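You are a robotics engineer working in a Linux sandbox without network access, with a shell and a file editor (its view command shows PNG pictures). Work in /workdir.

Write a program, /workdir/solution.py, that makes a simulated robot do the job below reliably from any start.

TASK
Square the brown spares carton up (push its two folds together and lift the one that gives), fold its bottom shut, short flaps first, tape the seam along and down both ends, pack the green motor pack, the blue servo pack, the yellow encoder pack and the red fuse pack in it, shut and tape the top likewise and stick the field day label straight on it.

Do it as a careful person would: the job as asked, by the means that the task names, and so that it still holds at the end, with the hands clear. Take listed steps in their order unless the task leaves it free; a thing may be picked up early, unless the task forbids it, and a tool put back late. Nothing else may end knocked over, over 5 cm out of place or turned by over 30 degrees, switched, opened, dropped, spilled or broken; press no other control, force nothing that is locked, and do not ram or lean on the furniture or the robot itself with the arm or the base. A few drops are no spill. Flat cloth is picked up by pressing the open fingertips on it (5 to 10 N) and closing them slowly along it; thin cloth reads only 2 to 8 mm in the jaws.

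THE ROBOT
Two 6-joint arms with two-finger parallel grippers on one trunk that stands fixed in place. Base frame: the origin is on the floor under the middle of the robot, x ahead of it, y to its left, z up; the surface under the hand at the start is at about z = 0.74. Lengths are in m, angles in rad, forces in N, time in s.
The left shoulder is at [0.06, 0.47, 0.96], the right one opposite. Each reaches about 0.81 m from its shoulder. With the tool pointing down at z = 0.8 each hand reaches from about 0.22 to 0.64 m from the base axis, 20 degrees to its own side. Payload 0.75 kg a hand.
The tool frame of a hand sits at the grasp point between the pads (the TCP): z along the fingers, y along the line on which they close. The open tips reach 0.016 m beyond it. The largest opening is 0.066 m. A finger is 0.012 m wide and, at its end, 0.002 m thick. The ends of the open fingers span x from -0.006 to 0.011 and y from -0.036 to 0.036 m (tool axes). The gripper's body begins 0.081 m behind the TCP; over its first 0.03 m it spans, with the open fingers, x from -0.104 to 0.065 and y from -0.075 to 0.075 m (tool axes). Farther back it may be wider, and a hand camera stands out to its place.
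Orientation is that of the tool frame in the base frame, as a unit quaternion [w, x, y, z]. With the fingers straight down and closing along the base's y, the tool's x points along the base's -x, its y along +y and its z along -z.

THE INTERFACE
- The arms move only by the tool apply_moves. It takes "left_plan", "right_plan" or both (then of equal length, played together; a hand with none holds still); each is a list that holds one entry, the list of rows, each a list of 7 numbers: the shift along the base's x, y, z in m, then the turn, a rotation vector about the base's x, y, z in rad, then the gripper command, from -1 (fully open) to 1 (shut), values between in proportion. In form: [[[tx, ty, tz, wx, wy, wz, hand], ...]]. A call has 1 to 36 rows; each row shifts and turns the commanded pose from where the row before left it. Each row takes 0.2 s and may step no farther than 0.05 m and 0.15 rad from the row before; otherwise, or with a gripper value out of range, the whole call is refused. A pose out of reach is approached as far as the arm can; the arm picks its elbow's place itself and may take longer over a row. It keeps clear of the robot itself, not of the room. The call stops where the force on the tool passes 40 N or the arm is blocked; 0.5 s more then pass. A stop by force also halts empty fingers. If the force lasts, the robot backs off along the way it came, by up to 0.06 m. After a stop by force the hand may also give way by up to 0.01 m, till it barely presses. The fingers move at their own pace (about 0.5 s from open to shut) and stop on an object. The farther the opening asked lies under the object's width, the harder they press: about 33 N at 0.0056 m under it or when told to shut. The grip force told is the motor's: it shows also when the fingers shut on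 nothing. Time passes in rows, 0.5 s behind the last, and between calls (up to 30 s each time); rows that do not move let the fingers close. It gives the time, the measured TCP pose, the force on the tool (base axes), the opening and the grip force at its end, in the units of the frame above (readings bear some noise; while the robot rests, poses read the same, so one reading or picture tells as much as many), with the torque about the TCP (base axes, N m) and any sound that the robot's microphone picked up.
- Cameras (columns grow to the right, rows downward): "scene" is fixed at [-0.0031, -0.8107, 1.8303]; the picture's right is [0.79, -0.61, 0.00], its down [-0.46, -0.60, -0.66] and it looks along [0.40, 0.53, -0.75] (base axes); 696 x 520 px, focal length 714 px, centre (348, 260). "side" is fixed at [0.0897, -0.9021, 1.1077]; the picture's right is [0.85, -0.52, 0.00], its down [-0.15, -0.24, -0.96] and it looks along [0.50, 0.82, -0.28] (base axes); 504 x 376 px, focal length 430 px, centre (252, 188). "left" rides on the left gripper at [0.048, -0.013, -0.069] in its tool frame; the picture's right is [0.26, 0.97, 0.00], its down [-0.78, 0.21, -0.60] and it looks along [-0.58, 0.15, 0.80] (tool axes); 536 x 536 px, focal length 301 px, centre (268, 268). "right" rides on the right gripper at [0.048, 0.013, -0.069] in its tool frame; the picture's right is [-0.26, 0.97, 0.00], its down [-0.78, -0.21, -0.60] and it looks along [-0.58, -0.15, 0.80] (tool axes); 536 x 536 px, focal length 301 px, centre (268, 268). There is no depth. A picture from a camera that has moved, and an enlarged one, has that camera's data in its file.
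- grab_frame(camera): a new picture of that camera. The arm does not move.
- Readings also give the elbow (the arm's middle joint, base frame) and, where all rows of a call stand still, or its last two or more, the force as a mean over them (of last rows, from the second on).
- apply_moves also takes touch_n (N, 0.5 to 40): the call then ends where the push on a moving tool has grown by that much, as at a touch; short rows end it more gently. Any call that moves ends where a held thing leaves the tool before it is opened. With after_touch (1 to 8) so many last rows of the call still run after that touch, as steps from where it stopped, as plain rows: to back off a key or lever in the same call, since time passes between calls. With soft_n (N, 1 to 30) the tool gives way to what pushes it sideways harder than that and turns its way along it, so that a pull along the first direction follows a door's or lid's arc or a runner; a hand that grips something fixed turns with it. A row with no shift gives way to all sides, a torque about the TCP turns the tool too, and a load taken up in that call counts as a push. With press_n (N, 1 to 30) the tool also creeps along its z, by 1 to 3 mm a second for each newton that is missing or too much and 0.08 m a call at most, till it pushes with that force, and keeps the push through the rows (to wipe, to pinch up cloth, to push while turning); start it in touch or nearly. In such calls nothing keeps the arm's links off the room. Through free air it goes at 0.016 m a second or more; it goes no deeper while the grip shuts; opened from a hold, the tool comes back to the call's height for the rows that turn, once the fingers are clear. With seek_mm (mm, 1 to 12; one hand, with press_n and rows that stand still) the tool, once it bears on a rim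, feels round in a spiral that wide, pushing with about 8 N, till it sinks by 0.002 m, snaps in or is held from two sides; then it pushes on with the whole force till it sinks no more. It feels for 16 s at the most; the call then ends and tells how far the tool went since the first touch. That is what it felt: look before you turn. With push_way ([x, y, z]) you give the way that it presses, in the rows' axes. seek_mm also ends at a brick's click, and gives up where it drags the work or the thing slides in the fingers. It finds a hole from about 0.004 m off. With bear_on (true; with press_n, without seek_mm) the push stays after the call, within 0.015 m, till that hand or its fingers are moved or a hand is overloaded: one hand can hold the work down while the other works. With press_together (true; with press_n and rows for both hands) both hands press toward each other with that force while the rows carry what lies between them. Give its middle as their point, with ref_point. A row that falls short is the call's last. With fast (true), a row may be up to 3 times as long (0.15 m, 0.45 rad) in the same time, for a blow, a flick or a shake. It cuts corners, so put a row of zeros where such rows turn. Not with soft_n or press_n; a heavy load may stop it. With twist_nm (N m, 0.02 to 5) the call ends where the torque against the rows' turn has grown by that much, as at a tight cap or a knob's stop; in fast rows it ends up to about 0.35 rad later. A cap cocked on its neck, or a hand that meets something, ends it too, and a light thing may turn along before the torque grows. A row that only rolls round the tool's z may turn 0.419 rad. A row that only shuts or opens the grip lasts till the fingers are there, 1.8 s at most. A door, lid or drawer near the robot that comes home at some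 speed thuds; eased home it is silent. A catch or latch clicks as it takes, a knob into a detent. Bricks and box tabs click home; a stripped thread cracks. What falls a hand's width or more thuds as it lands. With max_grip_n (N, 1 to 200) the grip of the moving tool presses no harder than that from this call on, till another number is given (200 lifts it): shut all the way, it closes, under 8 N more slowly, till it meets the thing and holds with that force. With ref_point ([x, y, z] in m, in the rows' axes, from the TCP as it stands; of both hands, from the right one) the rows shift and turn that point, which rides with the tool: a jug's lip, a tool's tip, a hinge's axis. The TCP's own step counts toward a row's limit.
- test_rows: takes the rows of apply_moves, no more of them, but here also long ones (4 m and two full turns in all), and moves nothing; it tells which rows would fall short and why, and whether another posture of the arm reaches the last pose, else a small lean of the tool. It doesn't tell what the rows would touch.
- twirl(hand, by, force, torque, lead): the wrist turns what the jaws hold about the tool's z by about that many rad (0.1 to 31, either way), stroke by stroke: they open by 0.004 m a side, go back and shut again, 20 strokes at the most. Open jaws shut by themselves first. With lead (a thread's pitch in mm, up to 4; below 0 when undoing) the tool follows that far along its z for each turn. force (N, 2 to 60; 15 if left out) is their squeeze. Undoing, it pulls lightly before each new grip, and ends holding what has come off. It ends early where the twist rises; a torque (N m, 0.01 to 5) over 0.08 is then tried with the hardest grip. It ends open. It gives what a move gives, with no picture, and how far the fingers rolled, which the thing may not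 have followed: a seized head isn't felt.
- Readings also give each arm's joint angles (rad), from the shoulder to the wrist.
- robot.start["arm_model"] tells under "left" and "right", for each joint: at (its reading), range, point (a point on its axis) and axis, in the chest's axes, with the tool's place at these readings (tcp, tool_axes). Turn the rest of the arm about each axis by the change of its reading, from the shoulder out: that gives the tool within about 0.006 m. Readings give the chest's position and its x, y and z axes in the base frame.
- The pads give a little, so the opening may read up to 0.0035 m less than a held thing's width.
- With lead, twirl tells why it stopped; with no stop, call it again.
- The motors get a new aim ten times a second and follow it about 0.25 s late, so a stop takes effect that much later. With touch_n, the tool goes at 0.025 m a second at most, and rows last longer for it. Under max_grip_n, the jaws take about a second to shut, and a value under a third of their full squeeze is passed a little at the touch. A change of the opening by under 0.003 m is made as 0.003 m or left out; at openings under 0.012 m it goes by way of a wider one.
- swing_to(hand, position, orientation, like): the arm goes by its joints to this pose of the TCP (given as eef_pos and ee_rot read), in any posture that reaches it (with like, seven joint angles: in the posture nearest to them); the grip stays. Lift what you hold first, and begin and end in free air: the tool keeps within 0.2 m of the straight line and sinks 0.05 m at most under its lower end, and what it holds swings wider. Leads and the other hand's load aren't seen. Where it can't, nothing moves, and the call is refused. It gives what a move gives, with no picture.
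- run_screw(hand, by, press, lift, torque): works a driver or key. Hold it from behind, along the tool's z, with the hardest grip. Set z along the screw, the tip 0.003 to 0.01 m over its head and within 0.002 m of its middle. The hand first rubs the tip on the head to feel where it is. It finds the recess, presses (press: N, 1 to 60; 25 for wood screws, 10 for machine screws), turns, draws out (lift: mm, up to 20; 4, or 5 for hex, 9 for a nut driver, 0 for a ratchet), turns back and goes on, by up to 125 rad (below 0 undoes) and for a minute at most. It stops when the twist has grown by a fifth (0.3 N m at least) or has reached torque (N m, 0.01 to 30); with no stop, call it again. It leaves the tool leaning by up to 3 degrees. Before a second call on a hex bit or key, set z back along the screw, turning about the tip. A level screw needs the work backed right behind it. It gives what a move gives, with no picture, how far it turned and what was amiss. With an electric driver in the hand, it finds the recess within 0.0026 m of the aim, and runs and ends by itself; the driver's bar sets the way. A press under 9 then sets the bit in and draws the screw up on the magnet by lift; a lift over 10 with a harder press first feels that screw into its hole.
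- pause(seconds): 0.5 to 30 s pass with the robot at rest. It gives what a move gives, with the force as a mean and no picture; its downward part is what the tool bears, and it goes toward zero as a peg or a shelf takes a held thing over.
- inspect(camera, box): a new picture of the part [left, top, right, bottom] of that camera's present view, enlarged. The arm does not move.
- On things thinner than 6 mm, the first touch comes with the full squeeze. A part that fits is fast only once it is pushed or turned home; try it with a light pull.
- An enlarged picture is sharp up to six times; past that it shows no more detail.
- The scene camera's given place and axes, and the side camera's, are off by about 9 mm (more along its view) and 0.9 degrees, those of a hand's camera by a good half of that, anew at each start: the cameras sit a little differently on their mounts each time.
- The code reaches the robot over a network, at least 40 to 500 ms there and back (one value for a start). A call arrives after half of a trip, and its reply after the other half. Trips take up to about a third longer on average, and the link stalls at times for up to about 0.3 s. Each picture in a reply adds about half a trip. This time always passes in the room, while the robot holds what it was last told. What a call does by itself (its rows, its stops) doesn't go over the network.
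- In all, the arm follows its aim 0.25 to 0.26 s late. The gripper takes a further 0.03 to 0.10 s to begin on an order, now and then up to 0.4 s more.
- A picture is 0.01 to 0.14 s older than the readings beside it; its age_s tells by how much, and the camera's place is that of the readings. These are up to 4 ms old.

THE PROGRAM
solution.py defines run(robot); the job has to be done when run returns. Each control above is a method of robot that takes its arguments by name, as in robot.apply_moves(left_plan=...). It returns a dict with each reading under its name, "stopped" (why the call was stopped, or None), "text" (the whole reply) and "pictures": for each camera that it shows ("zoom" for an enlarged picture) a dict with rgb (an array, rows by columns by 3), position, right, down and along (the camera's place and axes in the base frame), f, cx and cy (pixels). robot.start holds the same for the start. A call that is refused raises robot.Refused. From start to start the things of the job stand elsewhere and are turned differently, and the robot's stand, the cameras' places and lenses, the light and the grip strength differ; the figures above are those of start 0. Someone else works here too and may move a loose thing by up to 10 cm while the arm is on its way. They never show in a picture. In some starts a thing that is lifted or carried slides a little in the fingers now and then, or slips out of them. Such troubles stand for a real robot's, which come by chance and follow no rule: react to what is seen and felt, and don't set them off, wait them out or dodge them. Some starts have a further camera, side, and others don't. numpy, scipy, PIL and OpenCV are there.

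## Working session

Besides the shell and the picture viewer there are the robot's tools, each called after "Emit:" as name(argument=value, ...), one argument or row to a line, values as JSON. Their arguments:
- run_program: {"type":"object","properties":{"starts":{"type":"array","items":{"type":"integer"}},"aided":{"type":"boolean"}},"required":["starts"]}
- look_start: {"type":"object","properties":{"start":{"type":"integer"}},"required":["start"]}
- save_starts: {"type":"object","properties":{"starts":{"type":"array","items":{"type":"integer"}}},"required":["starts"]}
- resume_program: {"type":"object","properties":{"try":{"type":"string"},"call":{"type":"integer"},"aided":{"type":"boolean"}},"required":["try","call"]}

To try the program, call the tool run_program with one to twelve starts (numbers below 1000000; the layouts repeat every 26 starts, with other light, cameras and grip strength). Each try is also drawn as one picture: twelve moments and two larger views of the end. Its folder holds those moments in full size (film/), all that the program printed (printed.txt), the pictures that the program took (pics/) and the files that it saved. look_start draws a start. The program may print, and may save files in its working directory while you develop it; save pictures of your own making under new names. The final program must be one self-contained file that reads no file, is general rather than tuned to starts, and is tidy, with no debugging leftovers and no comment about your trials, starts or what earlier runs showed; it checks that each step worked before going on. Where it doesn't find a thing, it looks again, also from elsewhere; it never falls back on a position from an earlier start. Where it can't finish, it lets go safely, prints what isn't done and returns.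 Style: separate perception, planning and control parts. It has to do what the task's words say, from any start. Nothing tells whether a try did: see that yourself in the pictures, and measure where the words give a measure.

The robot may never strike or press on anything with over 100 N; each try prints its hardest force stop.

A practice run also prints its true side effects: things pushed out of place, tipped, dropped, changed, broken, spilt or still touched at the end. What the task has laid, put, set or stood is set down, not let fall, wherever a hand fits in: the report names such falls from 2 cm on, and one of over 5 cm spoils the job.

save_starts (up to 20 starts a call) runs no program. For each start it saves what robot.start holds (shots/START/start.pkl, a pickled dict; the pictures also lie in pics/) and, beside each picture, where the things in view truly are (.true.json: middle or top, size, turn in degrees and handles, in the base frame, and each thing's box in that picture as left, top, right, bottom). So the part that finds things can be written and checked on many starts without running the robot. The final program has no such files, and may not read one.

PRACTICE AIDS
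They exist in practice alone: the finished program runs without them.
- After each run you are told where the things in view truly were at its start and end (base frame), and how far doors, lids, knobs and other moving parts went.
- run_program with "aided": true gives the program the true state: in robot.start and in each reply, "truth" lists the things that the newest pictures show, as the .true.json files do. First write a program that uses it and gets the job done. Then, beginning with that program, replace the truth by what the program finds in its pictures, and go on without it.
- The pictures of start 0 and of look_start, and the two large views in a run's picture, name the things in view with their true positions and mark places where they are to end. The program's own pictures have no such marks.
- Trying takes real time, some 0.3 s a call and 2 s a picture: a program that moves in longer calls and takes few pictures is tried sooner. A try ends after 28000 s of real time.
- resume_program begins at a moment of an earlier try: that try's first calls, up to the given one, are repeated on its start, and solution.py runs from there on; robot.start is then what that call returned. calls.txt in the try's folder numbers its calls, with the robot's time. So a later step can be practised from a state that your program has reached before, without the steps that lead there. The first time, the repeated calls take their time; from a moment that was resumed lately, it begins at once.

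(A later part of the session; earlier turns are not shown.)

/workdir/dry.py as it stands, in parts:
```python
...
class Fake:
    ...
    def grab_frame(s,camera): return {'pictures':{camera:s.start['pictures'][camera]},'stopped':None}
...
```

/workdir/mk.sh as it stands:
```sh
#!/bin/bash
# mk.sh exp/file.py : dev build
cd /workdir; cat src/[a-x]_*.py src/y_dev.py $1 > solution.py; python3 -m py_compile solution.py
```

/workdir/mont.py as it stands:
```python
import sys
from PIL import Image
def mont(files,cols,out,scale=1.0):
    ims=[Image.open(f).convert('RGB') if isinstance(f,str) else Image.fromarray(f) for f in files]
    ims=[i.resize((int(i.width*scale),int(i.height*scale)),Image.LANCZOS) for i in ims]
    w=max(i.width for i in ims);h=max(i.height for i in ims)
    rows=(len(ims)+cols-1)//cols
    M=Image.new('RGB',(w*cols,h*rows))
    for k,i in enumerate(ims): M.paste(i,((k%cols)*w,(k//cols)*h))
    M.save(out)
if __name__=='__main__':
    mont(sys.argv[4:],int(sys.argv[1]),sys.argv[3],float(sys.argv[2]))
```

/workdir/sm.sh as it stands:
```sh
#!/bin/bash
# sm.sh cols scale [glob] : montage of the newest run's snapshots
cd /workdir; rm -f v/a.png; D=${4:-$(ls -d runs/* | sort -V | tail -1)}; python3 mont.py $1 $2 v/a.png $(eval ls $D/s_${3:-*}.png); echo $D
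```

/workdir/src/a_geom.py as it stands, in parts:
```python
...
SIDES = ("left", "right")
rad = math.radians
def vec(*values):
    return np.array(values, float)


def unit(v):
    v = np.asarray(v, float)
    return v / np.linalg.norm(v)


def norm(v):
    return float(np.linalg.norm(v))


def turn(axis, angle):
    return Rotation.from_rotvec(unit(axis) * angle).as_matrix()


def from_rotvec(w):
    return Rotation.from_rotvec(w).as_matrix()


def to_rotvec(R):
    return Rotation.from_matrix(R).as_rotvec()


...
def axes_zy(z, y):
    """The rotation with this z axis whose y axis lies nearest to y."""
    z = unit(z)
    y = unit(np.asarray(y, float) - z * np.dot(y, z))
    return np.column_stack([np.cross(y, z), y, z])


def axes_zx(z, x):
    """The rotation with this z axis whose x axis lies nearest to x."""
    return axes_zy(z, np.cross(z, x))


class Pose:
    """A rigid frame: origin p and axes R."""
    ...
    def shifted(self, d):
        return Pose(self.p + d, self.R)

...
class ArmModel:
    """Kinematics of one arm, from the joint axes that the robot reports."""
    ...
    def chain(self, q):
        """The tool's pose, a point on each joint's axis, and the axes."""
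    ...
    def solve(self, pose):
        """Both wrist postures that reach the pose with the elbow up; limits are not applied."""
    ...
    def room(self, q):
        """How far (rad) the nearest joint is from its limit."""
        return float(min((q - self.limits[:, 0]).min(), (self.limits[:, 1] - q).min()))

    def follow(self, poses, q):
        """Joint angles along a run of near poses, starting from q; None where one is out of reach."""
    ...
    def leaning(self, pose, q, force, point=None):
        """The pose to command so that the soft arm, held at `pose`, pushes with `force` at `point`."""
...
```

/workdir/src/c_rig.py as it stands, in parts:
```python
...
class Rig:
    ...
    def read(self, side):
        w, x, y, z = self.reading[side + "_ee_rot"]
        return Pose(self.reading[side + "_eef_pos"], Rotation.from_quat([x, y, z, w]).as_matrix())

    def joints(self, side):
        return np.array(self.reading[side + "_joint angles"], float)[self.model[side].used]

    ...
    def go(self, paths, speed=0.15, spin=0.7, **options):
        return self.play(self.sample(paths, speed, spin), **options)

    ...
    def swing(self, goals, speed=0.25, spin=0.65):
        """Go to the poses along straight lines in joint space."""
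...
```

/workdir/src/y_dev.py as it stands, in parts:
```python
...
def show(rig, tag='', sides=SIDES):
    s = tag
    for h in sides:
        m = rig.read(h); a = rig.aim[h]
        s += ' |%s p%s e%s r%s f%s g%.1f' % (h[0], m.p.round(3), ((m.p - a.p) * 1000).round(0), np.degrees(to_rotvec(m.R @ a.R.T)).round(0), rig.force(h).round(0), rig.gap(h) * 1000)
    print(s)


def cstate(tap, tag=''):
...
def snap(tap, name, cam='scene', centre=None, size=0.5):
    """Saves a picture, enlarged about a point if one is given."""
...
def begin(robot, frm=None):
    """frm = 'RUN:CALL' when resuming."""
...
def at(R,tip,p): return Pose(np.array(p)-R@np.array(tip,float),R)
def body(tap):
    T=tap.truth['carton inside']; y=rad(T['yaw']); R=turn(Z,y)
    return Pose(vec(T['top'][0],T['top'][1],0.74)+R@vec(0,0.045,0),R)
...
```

View /workdir/v/a.png

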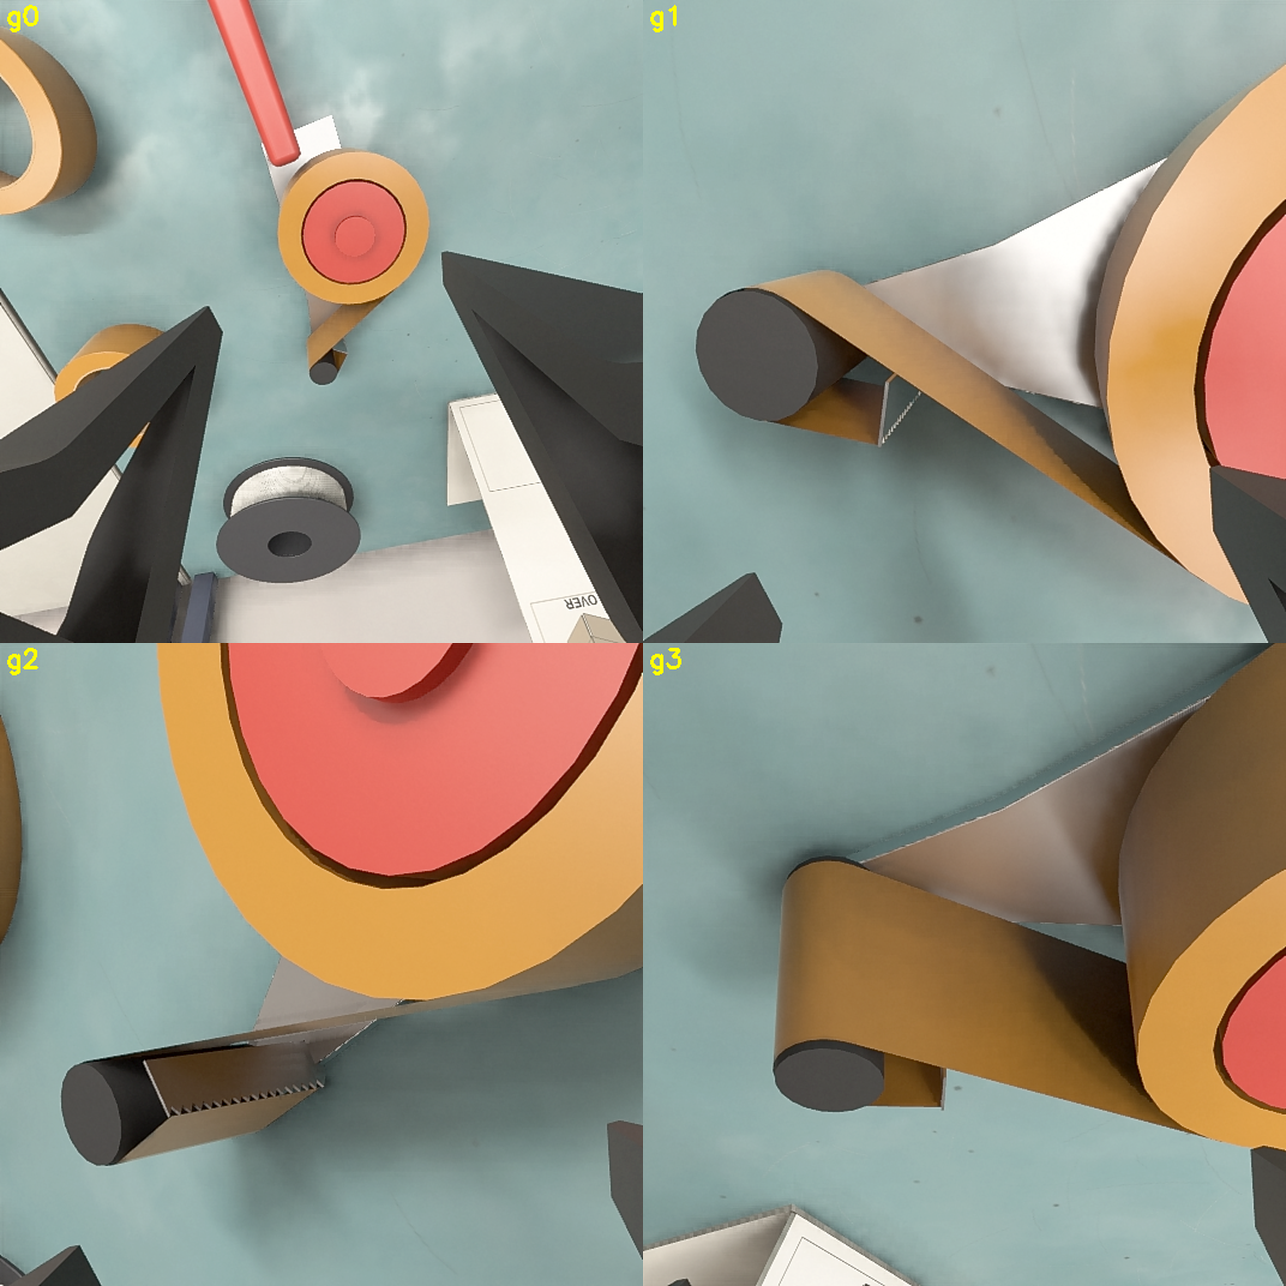

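```bash
cd /workdir && cat >> src/y_dev.py <<'E'


def tr(tap, name, key='centre'):
    return np.array(tap.truth['carton ' + name][key], float)
def box(tap, look=True):
    """Squared carton from truth: origin mid walls, x left wall->right wall, y bottom->top flaps, z front->back."""
    if look: tap.grab_frame(camera='side')
    return None
def flaps(tap, end):
    return ' '.join('%s=%s%s' % (w[0], tap.truth['carton %s %s flap' % (w, end)]['now'], '' if 'carton %s %s flap' % (w, end) in tap.fresh else '?') for w in ('left', 'right', 'front', 'back') if 'carton %s %s flap' % (w, end) in tap.truth)
E
cat > exp/e15.py <<'E'
def run(robot):
    tap,rig=begin(robot,'024:99'); dry=robot.start.get('dry'); tip=vec(0.0025,0,0.016)
    B=body(tap); e=B.R[:,0]; f=B.R[:,1]; c=B((0,0,0.079))
    sg={'left':-1,'right':1}
    def grip(s,c,R,out,F=0):
        P=at(R@axes_zx(-sg[s]*e,f),tip,c+R@(sg[s]*e*(0.1135+out)+Z*0.018))
        return rig.leaning(s,P,-sg[s]*F*(R@e)) if F else P
    I=np.eye(3)
    rig.jaws={'left':-0.8,'right':-0.8}
    rig.go({s:rig.aim[s].shifted(Z*(1.0-rig.aim[s].p[2])) for s in SIDES})
    rig.swing({s:grip(s,c+Z*0.14,I,0.03) for s in SIDES}); print([rig.joints(s) for s in SIDES])
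    rig.go({s:grip(s,c,I,0.03) for s in SIDES}); show(rig)
    rig.go({s:[grip(s,c,I,0.003),grip(s,c,I,0,7)] for s in SIDES},speed=0.05); show(rig); cstate(tap)
    snap(tap,'clamp')
    c2=vec(0.43,-0.15,0.74+0.126)
    Rk=lambda k: turn(Z,(rad(-90)-B.yaw)*k)@turn(e,-rad(90)*k)
    rig.go({s:[grip(s,c+Z*0.07,I,0,7)]+[grip(s,(c+Z*0.07)*(1-k)+(c2+Z*0.03)*k,Rk(k),0,7) for k in np.linspace(0,1,7)[1:]] for s in SIDES},speed=0.08,spin=0.5); show(rig); cstate(tap)
    snap(tap,'turned')
    rig.go({s:grip(s,c2-Z*0.004,Rk(1),0,7) for s in SIDES},speed=0.04); show(rig); cstate(tap)
    rig.go({s:grip(s,c2-Z*0.004,Rk(1),0.03) for s in SIDES},speed=0.05); show(rig); cstate(tap)
    rig.go({s:grip(s,c2+Z*0.17,Rk(1),0.04) for s in SIDES}); print([rig.joints(s) for s in SIDES])
    snap(tap,'stand'); snap(tap,'stand','side'); print(tap.n)
    for k,t in tap.truth.items():
        if k.startswith('carton'): print(k,{a:b for a,b in t.items() if a in('centre','pivot','now','axis','top','yaw','tilt')})
E
./mk.sh exp/e15.py && python3 dry.py 024:99 v | head -4
```

```text
[array([0.4999, 0.5652, 1.7732, 1.9126, 1.2353, 2.3181]), array([0.0344, 0.3955, 2.1152, 1.6429, 1.5234, 2.1991])]
 |l p[0.43  0.066 0.833] e[-2.  2. -4.] r[0. 0. 0.] f[ 0.  0. -1.] g59.4 |r p[ 0.418 -0.259  0.833] e[-2. -4. -4.] r[ 0.  0. -1.] f[ 0.  0. -2.] g59.4
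 |l p[0.415 0.021 0.839] e[-2.  2. -4.] r[0. 0. 0.] f[ 0.  0. -1.] g59.4 |r p[ 0.412 -0.217  0.834] e[-2. -4. -4.] r[ 0.  0. -1.] f[ 0.  0. -2.] g59.4
 body [0.428, -0.095, 0.742] y-92.0 t0 in [0.383, -0.094, 0.818] y-92.0 bb=0 bt=0 bw=87 fb=0 ft=0 lb=0 lt=0 lw=92 rb=0 rt=0 rw=92
```

```bash
cd /workdir && python3 dry.py 024:99
```

```text
2. -4.] r[0. 0. 0.] f[ 0.  0. -1.] g59.4 |r p[ 0.418 -0.259  0.833] e[-2. -4. -4.] r[ 0.  0. -1.] f[ 0.  0. -2.] g59.4
 |l p[0.415 0.021 0.839] e[-2.  2. -4.] r[0. 0. 0.] f[ 0.  0. -1.] g59.4 |r p[ 0.412 -0.217  0.834] e[-2. -4. -4.] r[ 0.  0. -1.] f[ 0.  0. -2.] g59.4
 body [0.428, -0.095, 0.742] y-92.0 t0 in [0.383, -0.094, 0.818] y-92.0 bb=0 bt=0 bw=87 fb=0 ft=0 lb=0 lt=0 lw=92 rb=0 rt=0 rw=92

Traceback (most recent call last):
  File "/workdir/dry.py", line 48, in <module>
    with contextlib.redirect_stdout(buf if len(sys.argv)<3 else sys.stdout): G['run'](f)
  File "/workdir/solution.py", line 474, in run
    rig.go({s:[grip(s,c+Z*0.07,I,0,7)]+[grip(s,(c+Z*0.07)*(1-k)+(c2+Z*0.03)*k,Rk(k),0,7) for k in np.linspace(0,1,7)[1:]] for s in SIDES},speed=0.08,spin=0.5); show(rig); cstate(tap)
  File "/workdir/solution.py", line 263, in go
    return self.play(self.sample(paths, speed, spin), **options)
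  File "/workdir/solution.py", line 230, in play
    raise Trouble("a move of the %s arm is out of reach" % side)
<run_path>.Trouble: a move of the left arm is out of reach
```

```bash
cd /workdir && cat > kin.py <<'E'
import pickle
exec(open('/workdir/src/a_geom.py').read())
np.set_printoptions(precision=2,suppress=True,linewidth=170)
st=pickle.load(open('/workdir/shots/25/start.pkl','rb'))
M={h:ArmModel(st['arm_model'][h],np.array(st['chest position'])) for h in SIDES}
def sol(s,P): return [(q,round(M[s].room(q),2)) for q in M[s].solve(P)]
E
python3 - <<'E'
exec(open('/workdir/kin.py').read())
print(M['left'].limits.T, M['right'].limits.T)
for s,y,z in (('left',-0.02,-Y),('right',-0.28,Y)):
    for name,x in (('+X',X),('-Z',-Z),('-X',-X),('+Z',Z)):
        print(s,name,sol(s,Pose((0.42,y,0.88),axes_zx(z,x))))
E
```

```text
[[-3.05 -1.82  0.03 -3.05 -1.83 -3.05]
 [ 3.05  1.22  3.11  3.05  2.2   3.05]] [[-3.05 -1.82  0.03 -3.05 -1.83 -3.05]
 [ 3.05  1.22  3.11  3.05  2.2   3.05]]
left +X [(array([0.68, 0.87, 1.57, 2.12, 1.15, 2.16]), 0.35), (array([ 0.68,  0.87,  1.57, -1.02, -1.15, -0.99]), 0.35)]
left -Z [(array([ 0.68,  0.87,  1.57,  2.12,  1.15, -2.56]), 0.35), (array([ 0.68,  0.87,  1.57, -1.02, -1.15,  0.59]), 0.35)]
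left -X [(array([ 0.68,  0.87,  1.57,  2.12,  1.15, -0.99]), 0.35), (array([ 0.68,  0.87,  1.57, -1.02, -1.15,  2.16]), 0.35)]
left +Z [(array([0.68, 0.87, 1.57, 2.12, 1.15, 0.58]), 0.35), (array([ 0.68,  0.87,  1.57, -1.02, -1.15, -2.56]), 0.35)]
right +X [(array([-0.03,  0.69,  2.03,  1.55,  1.58,  1.99]), 0.53), (array([-0.03,  0.69,  2.03, -1.59, -1.58, -1.15]), 0.25)]
right -Z [(array([-0.03,  0.69,  2.03,  1.55,  1.58, -2.72]), 0.33), (array([-0.03,  0.69,  2.03, -1.6 , -1.58,  0.42]), 0.25)]
right -X [(array([-0.03,  0.69,  2.03,  1.55,  1.58, -1.15]), 0.53), (array([-0.03,  0.69,  2.03, -1.6 , -1.58,  1.99]), 0.25)]
right +Z [(array([-0.03,  0.69,  2.03,  1.55,  1.58,  0.42]), 0.53), (array([-0.03,  0.69,  2.03, -1.59, -1.58, -2.72]), 0.25)]
```

```bash
cd /workdir && python3 - <<'E'
s=open('exp/e15.py').read()
s=s.replace("def grip(s,c,R,out,F=0):\n        P=at(R@axes_zx(-sg[s]*e,f),tip,c+R@(sg[s]*e*(0.1135+out)+Z*0.018))","def grip(s,c,R,out,F=0):\n        pitch=rad(15)*max(0,R[2,2])\n        P=at(R@axes_zx(-sg[s]*e-Z*math.tan(pitch),-Z),tip,c+R@(sg[s]*e*(0.1135+out)))")
s=s.replace("{'left':-0.8,'right':-0.8}","{'left':-0.2,'right':-0.2}")
open('exp/e15.py','w').write(s)
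E
./mk.sh exp/e15.py && python3 dry.py 024:99
```

```text
dry ok, t=178
```

Emit:
resume_program(
  try="024_start25",
  call=99,
  aided=true,
)

```text
start 25: the program ran to its end; ended at 179 s after 12 calls; force stops 0; side effects: none; picture: runs/027_start25/film.png
truly, at the start (base frame, m): green motor pack middle [0.439, 0.077, 0.76], turned -136.0 degrees; brown spares carton inside top [0.475, -0.175, 0.818], turned -90.0 degrees; blue servo pack middle [0.533, 0.196, 0.757], turned -100.0 degrees; yellow encoder pack middle [0.448, 0.231, 0.759], turned -25.0 degrees; red fuse pack middle [0.541, 0.092, 0.752], turned -51.0 degrees; field day label middle [0.625, 0.07, 0.815], turned -90.0 degrees; brown spares carton left bottom flap middle [0.435, -0.14, 0.748], turned to 0.0 degrees (shut 90.0, open 0.0); brown spares carton front bottom flap middle [0.431, -0.175, 0.742], turned to 0.0 degrees (shut 90.0, open 0.0); brown spares carton left wall middle [0.52, -0.14, 0.748], turned to 2.0 degrees (shut 90.0, open 0.0); brown spares carton back bottom flap middle [0.431, -0.325, 0.751], turned to 0.0 degrees (shut 90.0, open 0.0); brown spares carton right bottom flap middle [0.435, -0.36, 0.744], turned to -0.0 degrees (shut 90.0, open 0.0); brown spares carton back wall middle [0.52, -0.325, 0.751], turned to 178.0 degrees (shut 90.0, open 0.0); brown spares carton left top flap middle [0.605, -0.14, 0.748], turned to 0.0 degrees (shut 90.0, open 0.0); brown spares carton front top flap middle [0.609, -0.175, 0.742], turned to 0.0 degrees (shut 90.0, open 0.0); brown spares carton right wall middle [0.52, -0.36, 0.744], turned to 2.0 degrees (shut 90.0, open 0.0)
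truly, at the end (base frame, m): brown spares carton middle [0.343, -0.147, 0.866], turned -93.0 degrees; green motor pack middle [0.42, 0.34, 0.76], turned -177.0 degrees; brown spares carton inside top [0.42, -0.152, 0.911], turned -93.0 degrees; blue servo pack middle [0.498, 0.378, 0.774], turned -173.0 degrees; yellow encoder pack middle [0.402, 0.409, 0.759], turned 1.0 degrees; red fuse pack middle [0.516, 0.284, 0.752], turned 6.0 degrees; field day label middle [0.625, 0.07, 0.815], turned -90.0 degrees; brown spares carton left bottom flap middle [0.426, -0.038, 0.951], turned to -0.0 degrees (shut 90.0, open 0.0); brown spares carton right bottom flap middle [0.414, -0.262, 0.951], turned to -0.0 degrees (shut 90.0, open 0.0); brown spares carton left wall middle [0.426, -0.038, 0.866], turned to 91.1 degrees (shut 90.0, open 0.0); brown spares carton right wall middle [0.414, -0.262, 0.866], turned to 91.1 degrees (shut 90.0, open 0.0); brown spares carton back bottom flap middle [0.497, -0.153, 0.955], turned to 0.0 degrees (shut 90.0, open 0.0); brown spares carton front bottom flap middle [0.343, -0.147, 0.955], turned to 0.1 degrees (shut 90.0, open 0.0); brown spares carton back wall middle [0.497, -0.153, 0.866], turned to 88.9 degrees (shut 90.0, open 0.0); brown spares carton left top flap middle [0.426, -0.038, 0.782], turned to -0.0 degrees (shut 90.0, open 0.0); brown spares carton right top flap middle [0.414, -0.262, 0.782], turned to -0.0 degrees (shut 90.0, open 0.0)
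truly, parts that move: brown spares carton left bottom flap turns from 90 (shut) to 0 (open) degrees: 0 at the start, 0 to 0 on the way, -0 at the end; brown spares carton front bottom flap turns from 90 (shut) to 0 (open) degrees: 0 at the start, 0 to 0.1 on the way, 0.1 at the end; brown spares carton left wall turns from 90 (shut) to 0 (open) degrees: 2 at the start, 2 to 92.1 on the way, 91.1 at the end; brown spares carton back bottom flap turns from 90 (shut) to 0 (open) degrees: 0 at the start, 0 to 0 on the way, 0 at the end; brown spares carton right bottom flap turns from 90 (shut) to 0 (open) degrees: -0 at the start, -0 to -0 on the way, -0 at the end; brown spares carton back wall turns from 90 (shut) to 0 (open) degrees: 178 at the start, 87.9 to 178 on the way, 88.9 at the end; brown spares carton left top flap turns from 90 (shut) to 0 (open) degrees: 0 at the start, 0 to 0 on the way, -0 at the end; brown spares carton front top flap turns from 90 (shut) to 0 (open) degrees: 0 at the start, 0 to 0.2 on the way, 0.2 at the end
 rw=89
 |l p[ 0.426 -0.026  0.891] e[  9.   8. -10.] r[1. 0. 1.] f[ 2.  3. -1.] g40.1 |r p[ 0.428 -0.272  0.901] e[ 2. -5.  5.] r[ 0.  0. -1.] f[ 2. -4. -1.] g40.1
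 body [0.351, -0.147, 0.912] y-93.0 t95 in [0.431, -0.15, 0.949] y-93.0 bb=0 bt=0 bw=88 lb=0 lt=0 lw=91 rb=0 rt=0 rw=91
 |l p[ 0.424 -0.027  0.861] e[ 7.  8. -7.] r[1. 1. 1.] f[-4.  6.  3.] g39.9 |r p[ 0.425 -0.272  0.87 ] e[-0. -6.  8.] r[ 1.  1. -2.] f[-2. -3.  2.] g40.1
 body [0.349, -0.148, 0.88] y-93.0 t94 in [0.429, -0.151, 0.918] y-93.0 bb=0 bt=0 bw=88 ft=0 lb=0 lt=0 lw=91 rb=0 rt=0 rw=91
 |l p[0.43  0.01  0.844] e[ -2.   0. -18.] r[1. 2. 0.] f[ 4. -3. -4.] g39.9 |r p[ 0.43  -0.309  0.87 ] e[-2.  0.  8.] r[ 0.  0. -1.] f[-3.  1.  1.] g39.9
 body [0.343, -0.147, 0.866] y-93.0 t90 in [0.42, -0.152, 0.911] y-93.0 bb=0 bt=0 bw=88 ft=0 lb=0 lt=0 lw=91 rb=0 rt=0 rw=91
[array([ 0.592,  0.531,  1.644,  1.918,  1.084, -0.653]), array([-0.136,  0.302,  1.981,  1.494,  1.669, -0.689])]
111
carton inside {'top': [0.42, -0.152, 0.911], 'yaw': -93.0}
carton left bottom flap {'centre': [0.426, -0.038, 0.951], 'axis': [1.0, -0.03, 0.0], 'pivot': [0.426, -0.038, 0.913], 'now': -0.0}
carton front bottom flap {'centre': [0.343, -0.147, 0.955], 'axis': [0.05, 1.0, 0.0], 'pivot': [0.343, -0.147, 0.917], 'now': 0.1}
carton left wall {'centre': [0.426, -0.038, 0.866], 'axis': [0.0, 0.0, 1.0], 'pivot': [0.501, -0.043, 0.866], 'now': 91.1}
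carton back bottom flap {'centre': [0.497, -0.153, 0.955], 'axis': [-0.05, -1.0, 0.0], 'pivot': [0.497, -0.153, 0.917], 'now': 0.0}
carton right bottom flap {'centre': [0.414, -0.262, 0.951], 'axis': [-1.0, 0.03, 0.0], 'pivot': [0.414, -0.262, 0.913], 'now': -0.0}
carton back wall {'centre': [0.497, -0.153, 0.866], 'axis': [0.0, 0.0, 1.0], 'pivot': [0.489, -0.262, 0.866], 'now': 88.9}
carton left top flap {'centre': [0.426, -0.038, 0.782], 'axis': [-1.0, 0.03, 0.0], 'pivot': [0.426, -0.038, 0.82], 'now': -0.0}
carton front top flap {'centre': [0.343, -0.147, 0.778], 'axis': [-0.05, -1.0, 0.0], 'pivot': [0.343, -0.147, 0.816], 'now': 0.2}
carton right wall {'centre': [0.414, -0.262, 0.866], 'axis': [0.0, 0.0, 1.0], 'pivot': [0.339, -0.257, 0.866], 'now': 91.1}
carton back top flap {'centre': [0.496, -0.152, 0.778], 'axis': [0.05, 1.0, 0.0], 'pivot': [0.497, -0.153, 0.816], 'now': 0.2}
carton right top flap {'centre': [0.414, -0.262, 0.782], 'axis': [1.0, -0.03, 0.0], 'pivot': [0.414, -0.262, 0.82], 'now': -0.0}
carton {'centre': [0.343, -0.147, 0.866], 'yaw': -93.0, 'tilt': 90}
```

```bash
cd /workdir && ./sm.sh 2 0.9
```

```text
runs/027_start25
```

View /workdir/v/a.png

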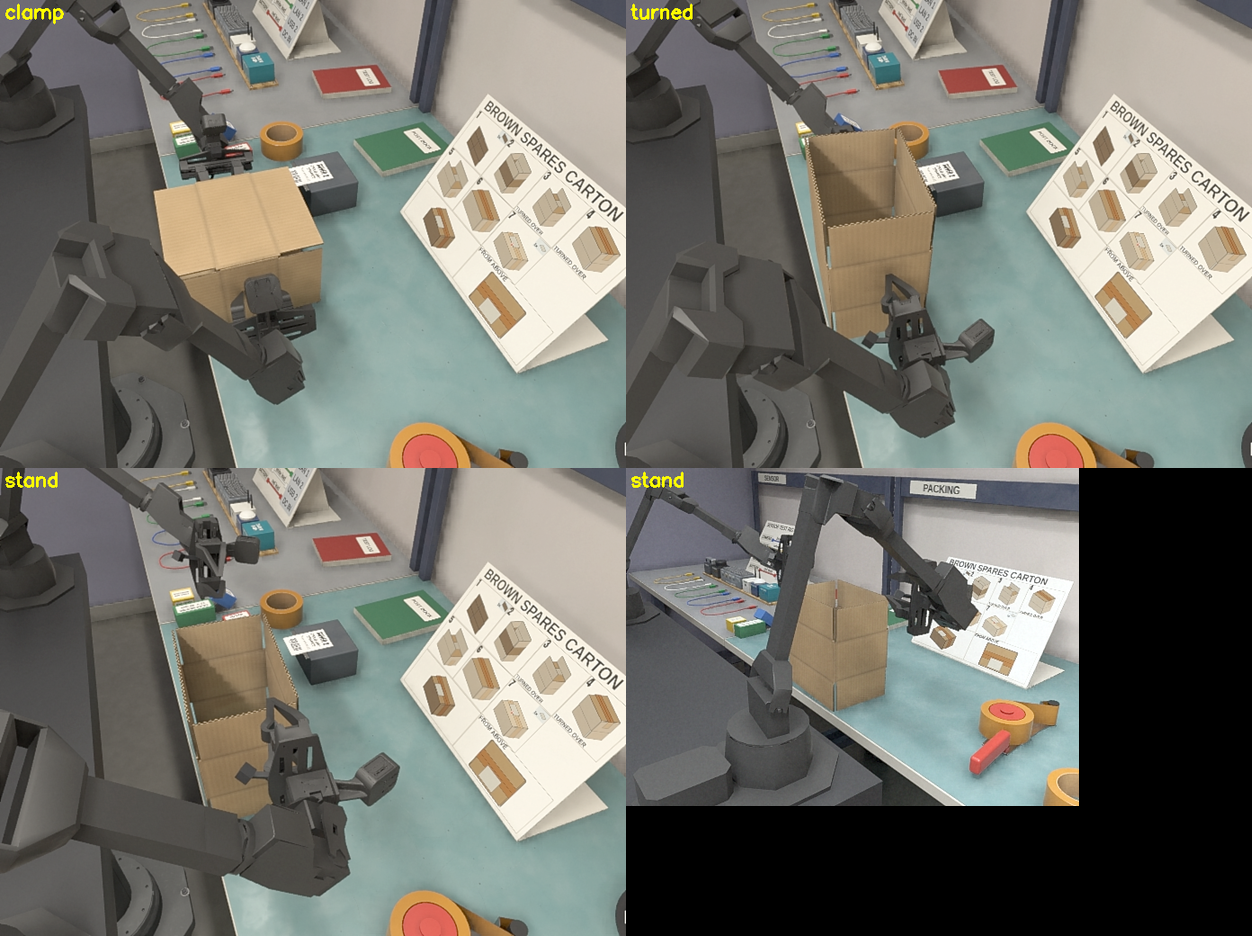

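```bash
cd /workdir && cat > fit4.py <<'E'
import pickle,json,glob,sys
exec(open('src/a_geom.py').read())
np.set_printoptions(precision=1,suppress=True,linewidth=170)
for d in sys.argv[1:]:
    d=glob.glob('runs/%s*'%d)[0]; first=pickle.load(open(d+'/first.pkl','rb'))
    M={h:ArmModel(first['arm_model'][h],np.array(first['chest position'])) for h in SIDES}
    for h in SIDES:
        m=M[h]; D=[]; prev=np.array(first[h+'_joint angles'])[m.used]
        for r in map(json.loads,open(d+'/recs.jsonl')):
            if r['call']!='apply_moves': continue
            q=np.array(r['read'][h+'_joint angles'])[m.used]
            w,x,y,z=r['read'][h+'_ee_rot']; P=Pose(r['read'][h+'_eef_pos'],Rotation.from_quat([x,y,z,w]).as_matrix())
            q0=m.follow([P],q)[0]
            T,pts,ax=m.chain(q); 
            com=[(pts[1]+pts[2])/2,(pts[2]+pts[4])/2,pts[4]+0.09*T.R[:,2]]; ms=[0.8,0.75,0.75]; first_j=[2,3,6]
            g=np.array([sum(mm*ax[j]@np.cross(c-pts[j],-9.81*Z) for c,mm,fj in zip(com,ms,first_j) if j<fj) for j in range(6)])
            D.append((q0,Pose(*r['aim'][h][:2]),np.tanh((q-prev)/0.03),g)); prev=q
        def res(x,full=False):
            E=np.array([q-m.follow([Pose(A.p+x[:3],A.R@from_rotvec(x[3:6]))],q)[0]+x[6:12]*s-x[12:18]*g for q,A,s,g in D])
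            return E if full else np.r_[E.ravel(),x[12:18]*0.05]
        o=least_squares(res,np.zeros(18)); x=o.x
        w,xx,y,z=first[h+'_ee_rot']; R0=Rotation.from_quat([xx,y,z,w]).as_matrix()
        print(d,h,'off mm',x[:3]*1000,'deg',np.degrees(x[3:6]),'to down',np.degrees(to_rotvec(R0.T@axes_zy(-Z,Y))),'\n  delta',x[6:12]*1000,'sag/Nm',x[12:]*1000,'res',res(x,True).std(0)*1000,'raw',res(x*0,True).std(0)*1000, 'g',np.abs([k[3] for k in D]).mean(0))
E
python3 fit4.py 014_start25 014_start4
```

```text
runs/014_start25 left off mm [0.2 0.9 9.2] deg [-0.8 -1.  -0. ] to down [-1.3 -1.6  0.3] 
  delta [ 2.6 10.   8.3  3.7  3.6  4.9] sag/Nm [0.  2.8 2.8 6.  4.  2. ] res [2.2 3.6 3.2 2.2 2.9 2.7] raw [12.  12.8 14.2 37.1 17.2 41.3] g [0.  4.5 3.2 0.2 0.2 0. ]
runs/014_start25 right off mm [0.4 0.3 8.4] deg [-0.8 -0.6 -0. ] to down [-0.7 -0.6  0.2] 
  delta [ 2.7 10.1  7.8  3.6  4.3  3.9] sag/Nm [-0.   2.3  3.2  8.3  4.   3. ] res [2.4 3.6 3.9 4.1 3.8 5.8] raw [ 8.2 13.1 14.7 41.1 22.7 42.4] g [0.  4.3 3.2 0.2 0.2 0. ]
runs/014_start4 left off mm [-0.1 -0.1 10.5] deg [ 1.1 -0.8  0. ] to down [ 0.8 -0.6 -0.3] 
  delta [ 2.2 11.4  7.6  3.8  4.4  4.4] sag/Nm [ 0.   2.9  2.5 14.8  8.2 -1.7] res [1.8 3.3 4.6 3.9 4.5 4.2] raw [ 6.3 16.1 19.6 41.3 28.4 44.4] g [0.  4.4 3.2 0.2 0.2 0. ]
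runs/014_start4 right off mm [0.5 0.5 4.9] deg [-0.4 -0.9  0. ] to down [-0.1 -0.6  0.1] 
  delta [ 1.9 11.4  8.1  2.5  3.8  1.9] sag/Nm [-0.   2.5  2.3 18.5  7.4  1.9] res [3.4 4.8 4.7 3.5 5.1 4.3] raw [10.9 13.4 13.3 22.7 22.5 23.9] g [0.  4.6 3.2 0.2 0.2 0. ]
```

```bash
cd /workdir && cat > ba1.py <<'E'
import pickle,json,glob,sys,itertools
exec(open('src/a_geom.py').read())
d=glob.glob('runs/%s*'%sys.argv[1])[0]; first=pickle.load(open(d+'/first.pkl','rb'))
recs=[json.loads(l) for l in open(d+'/recs.jsonl')]
views=[]; files={s:sorted(glob.glob(d+'/pics/*_%s.png'%s)) for s in SIDES}; cnt={s:1 for s in SIDES}
prev={s:np.array(first[s+'_joint angles']) for s in SIDES}; cur=dict(prev)
for r in recs:
    if r['call']=='apply_moves':
        prev=cur; cur={s:np.array(r['read'][s+'_joint angles']) for s in SIDES}
    if r['call']=='grab_frame':
        s=list(r['pics'])[0]; c=r['pics'][s]
        views.append(dict(side=s,cam=c,file=files[s][cnt[s]],q=cur[s],dq=cur[s]-prev[s],read=r['read'])); cnt[s]+=1
for s in ('scene','side'):
    c=first['pictures'][s]; views.append(dict(side=s,cam={k:(v.tolist() if hasattr(v,'tolist') else v) for k,v in c.items() if k!='rgb'},file=d+'/pics/000_%s.png'%s))
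masks={}
for s in SIDES:
    st=np.array([cv2.imread(v['file'],0) for v in views if v['side']==s]); m=(np.percentile(st,85,axis=0)<75).astype(np.uint8)
    masks[s]=255*(1-cv2.dilate(cv2.morphologyEx(m,cv2.MORPH_OPEN,np.ones((5,5))),np.ones((17,17))))
sift=cv2.SIFT_create(contrastThreshold=0.012); cl=cv2.createCLAHE(2.0,(6,6))
for v in views:
    im=cl.apply(cv2.imread(v['file'],0)); k,e=sift.detectAndCompute(im,masks.get(v['side']))
    e=np.sqrt(e/e.sum(1,keepdims=True)); v['uv']=np.array([p.pt for p in k])+0.5-0.25; v['des']=e
    c=v['cam']; v['P']=Pose(c['position'],axes_zx(c['along'],c['right'])); v['n']=np.c_[(v['uv']-[c['cx'],c['cy']])/c['f'],np.ones(len(k))]
bf=cv2.BFMatcher(); pairs={}
for i,j in itertools.combinations(range(len(views)),2):
    a,b=views[i],views[j]
    m=[x[0] for x in bf.knnMatch(a['des'],b['des'],k=2) if x[0].distance<0.75*x[1].distance]
    if len(m)<12: continue
    ia=np.array([x.queryIdx for x in m]); ib=np.array([x.trainIdx for x in m])
    ra=a['n'][ia]@a['P'].R.T; rb=b['n'][ib]@b['P'].R.T; ra/=np.linalg.norm(ra,axis=1)[:,None]; rb/=np.linalg.norm(rb,axis=1)[:,None]
    t=unit(b['P'].p-a['P'].p); ok=np.abs(np.cross(ra,rb)@t)<0.15
    if ok.sum()<12: continue
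    ia,ib=ia[ok],ib[ok]
    E,inl=cv2.findEssentialMat(a['n'][ia,:2],b['n'][ib,:2],np.eye(3),cv2.RANSAC,0.999,1.0/300)
    if inl is None or inl.sum()<12: continue
    inl=inl.ravel()>0; pairs[i,j]=(ia[inl],ib[inl])
for v in views: del v['des']; v['P']=(v['P'].p,v['P'].R)
pickle.dump((views,pairs),open('/tmp/ba_%s.pkl'%sys.argv[1],'wb'))
print(len(views),len(pairs),[sum(len(p[0]) for k,p in pairs.items() if i in k) for i in range(len(views))])
E
(python3 ba1.py 014_start25 & python3 ba1.py 014_start4; wait)
```

```text
54 446 [340, 813, 204, 1062, 300, 542, 531, 173, 605, 628, 184, 1411, 456, 930, 317, 764, 211, 1204, 798, 128, 139, 417, 246, 524, 216, 628, 1370, 644, 132, 407, 227, 1568, 699, 623, 189, 224, 499, 751, 117, 709, 729, 838, 780, 389, 196, 1248, 269, 423, 218, 1643, 224, 24, 12, 731]
54 567 [521, 809, 1283, 571, 654, 516, 1378, 488, 975, 107, 403, 848, 428, 578, 1696, 478, 411, 610, 1295, 813, 431, 598, 1398, 415, 46, 413, 1146, 643, 1082, 437, 701, 961, 271, 422, 995, 432, 457, 299, 1486, 729, 579, 384, 200, 1060, 755, 709, 629, 74, 1822, 1496, 1080, 659, 1447, 610]
```

```bash
cd /workdir; ls; ls src exp runs | head -100; wc -l src/*.py; cat mk.sh
```

```text
__pycache__
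ba1.py
dry.py
exp
fit2.py
fit3.py
fit4.py
fitk.py
kin.py
mk.sh
mont.py
pics
runs
shots
sm.sh
solution.py
src
start0
summ.py
t_ik.py
v
exp:
e1.py
e10.py
e11.py
e12.py
e13.py
e14.py
e15.py
e2.py
e3.py
e4.py
e5.py
e6.py
e7.py
e8.py
e9.py

runs:
003_start0
004_start0
005_start25
006_start25
007_start25
008_start25
009_start25
010_start25
011_start25
012_start25
013_start25
014_start25
014_start4
015_start25
016_start25
017_start25
018_start25
019_start25
020_start25
021_start25
022_start25
023_start25
024_start25
025_start25
026_start25
027_start25

src:
a_geom.py
c_rig.py
y_dev.py
  180 src/a_geom.py
  124 src/c_rig.py
  153 src/y_dev.py
  457 total
#!/bin/bash
# mk.sh exp/file.py : dev build
cd /workdir; cat src/[a-x]_*.py src/y_dev.py $1 > solution.py; python3 -m py_compile solution.py
```

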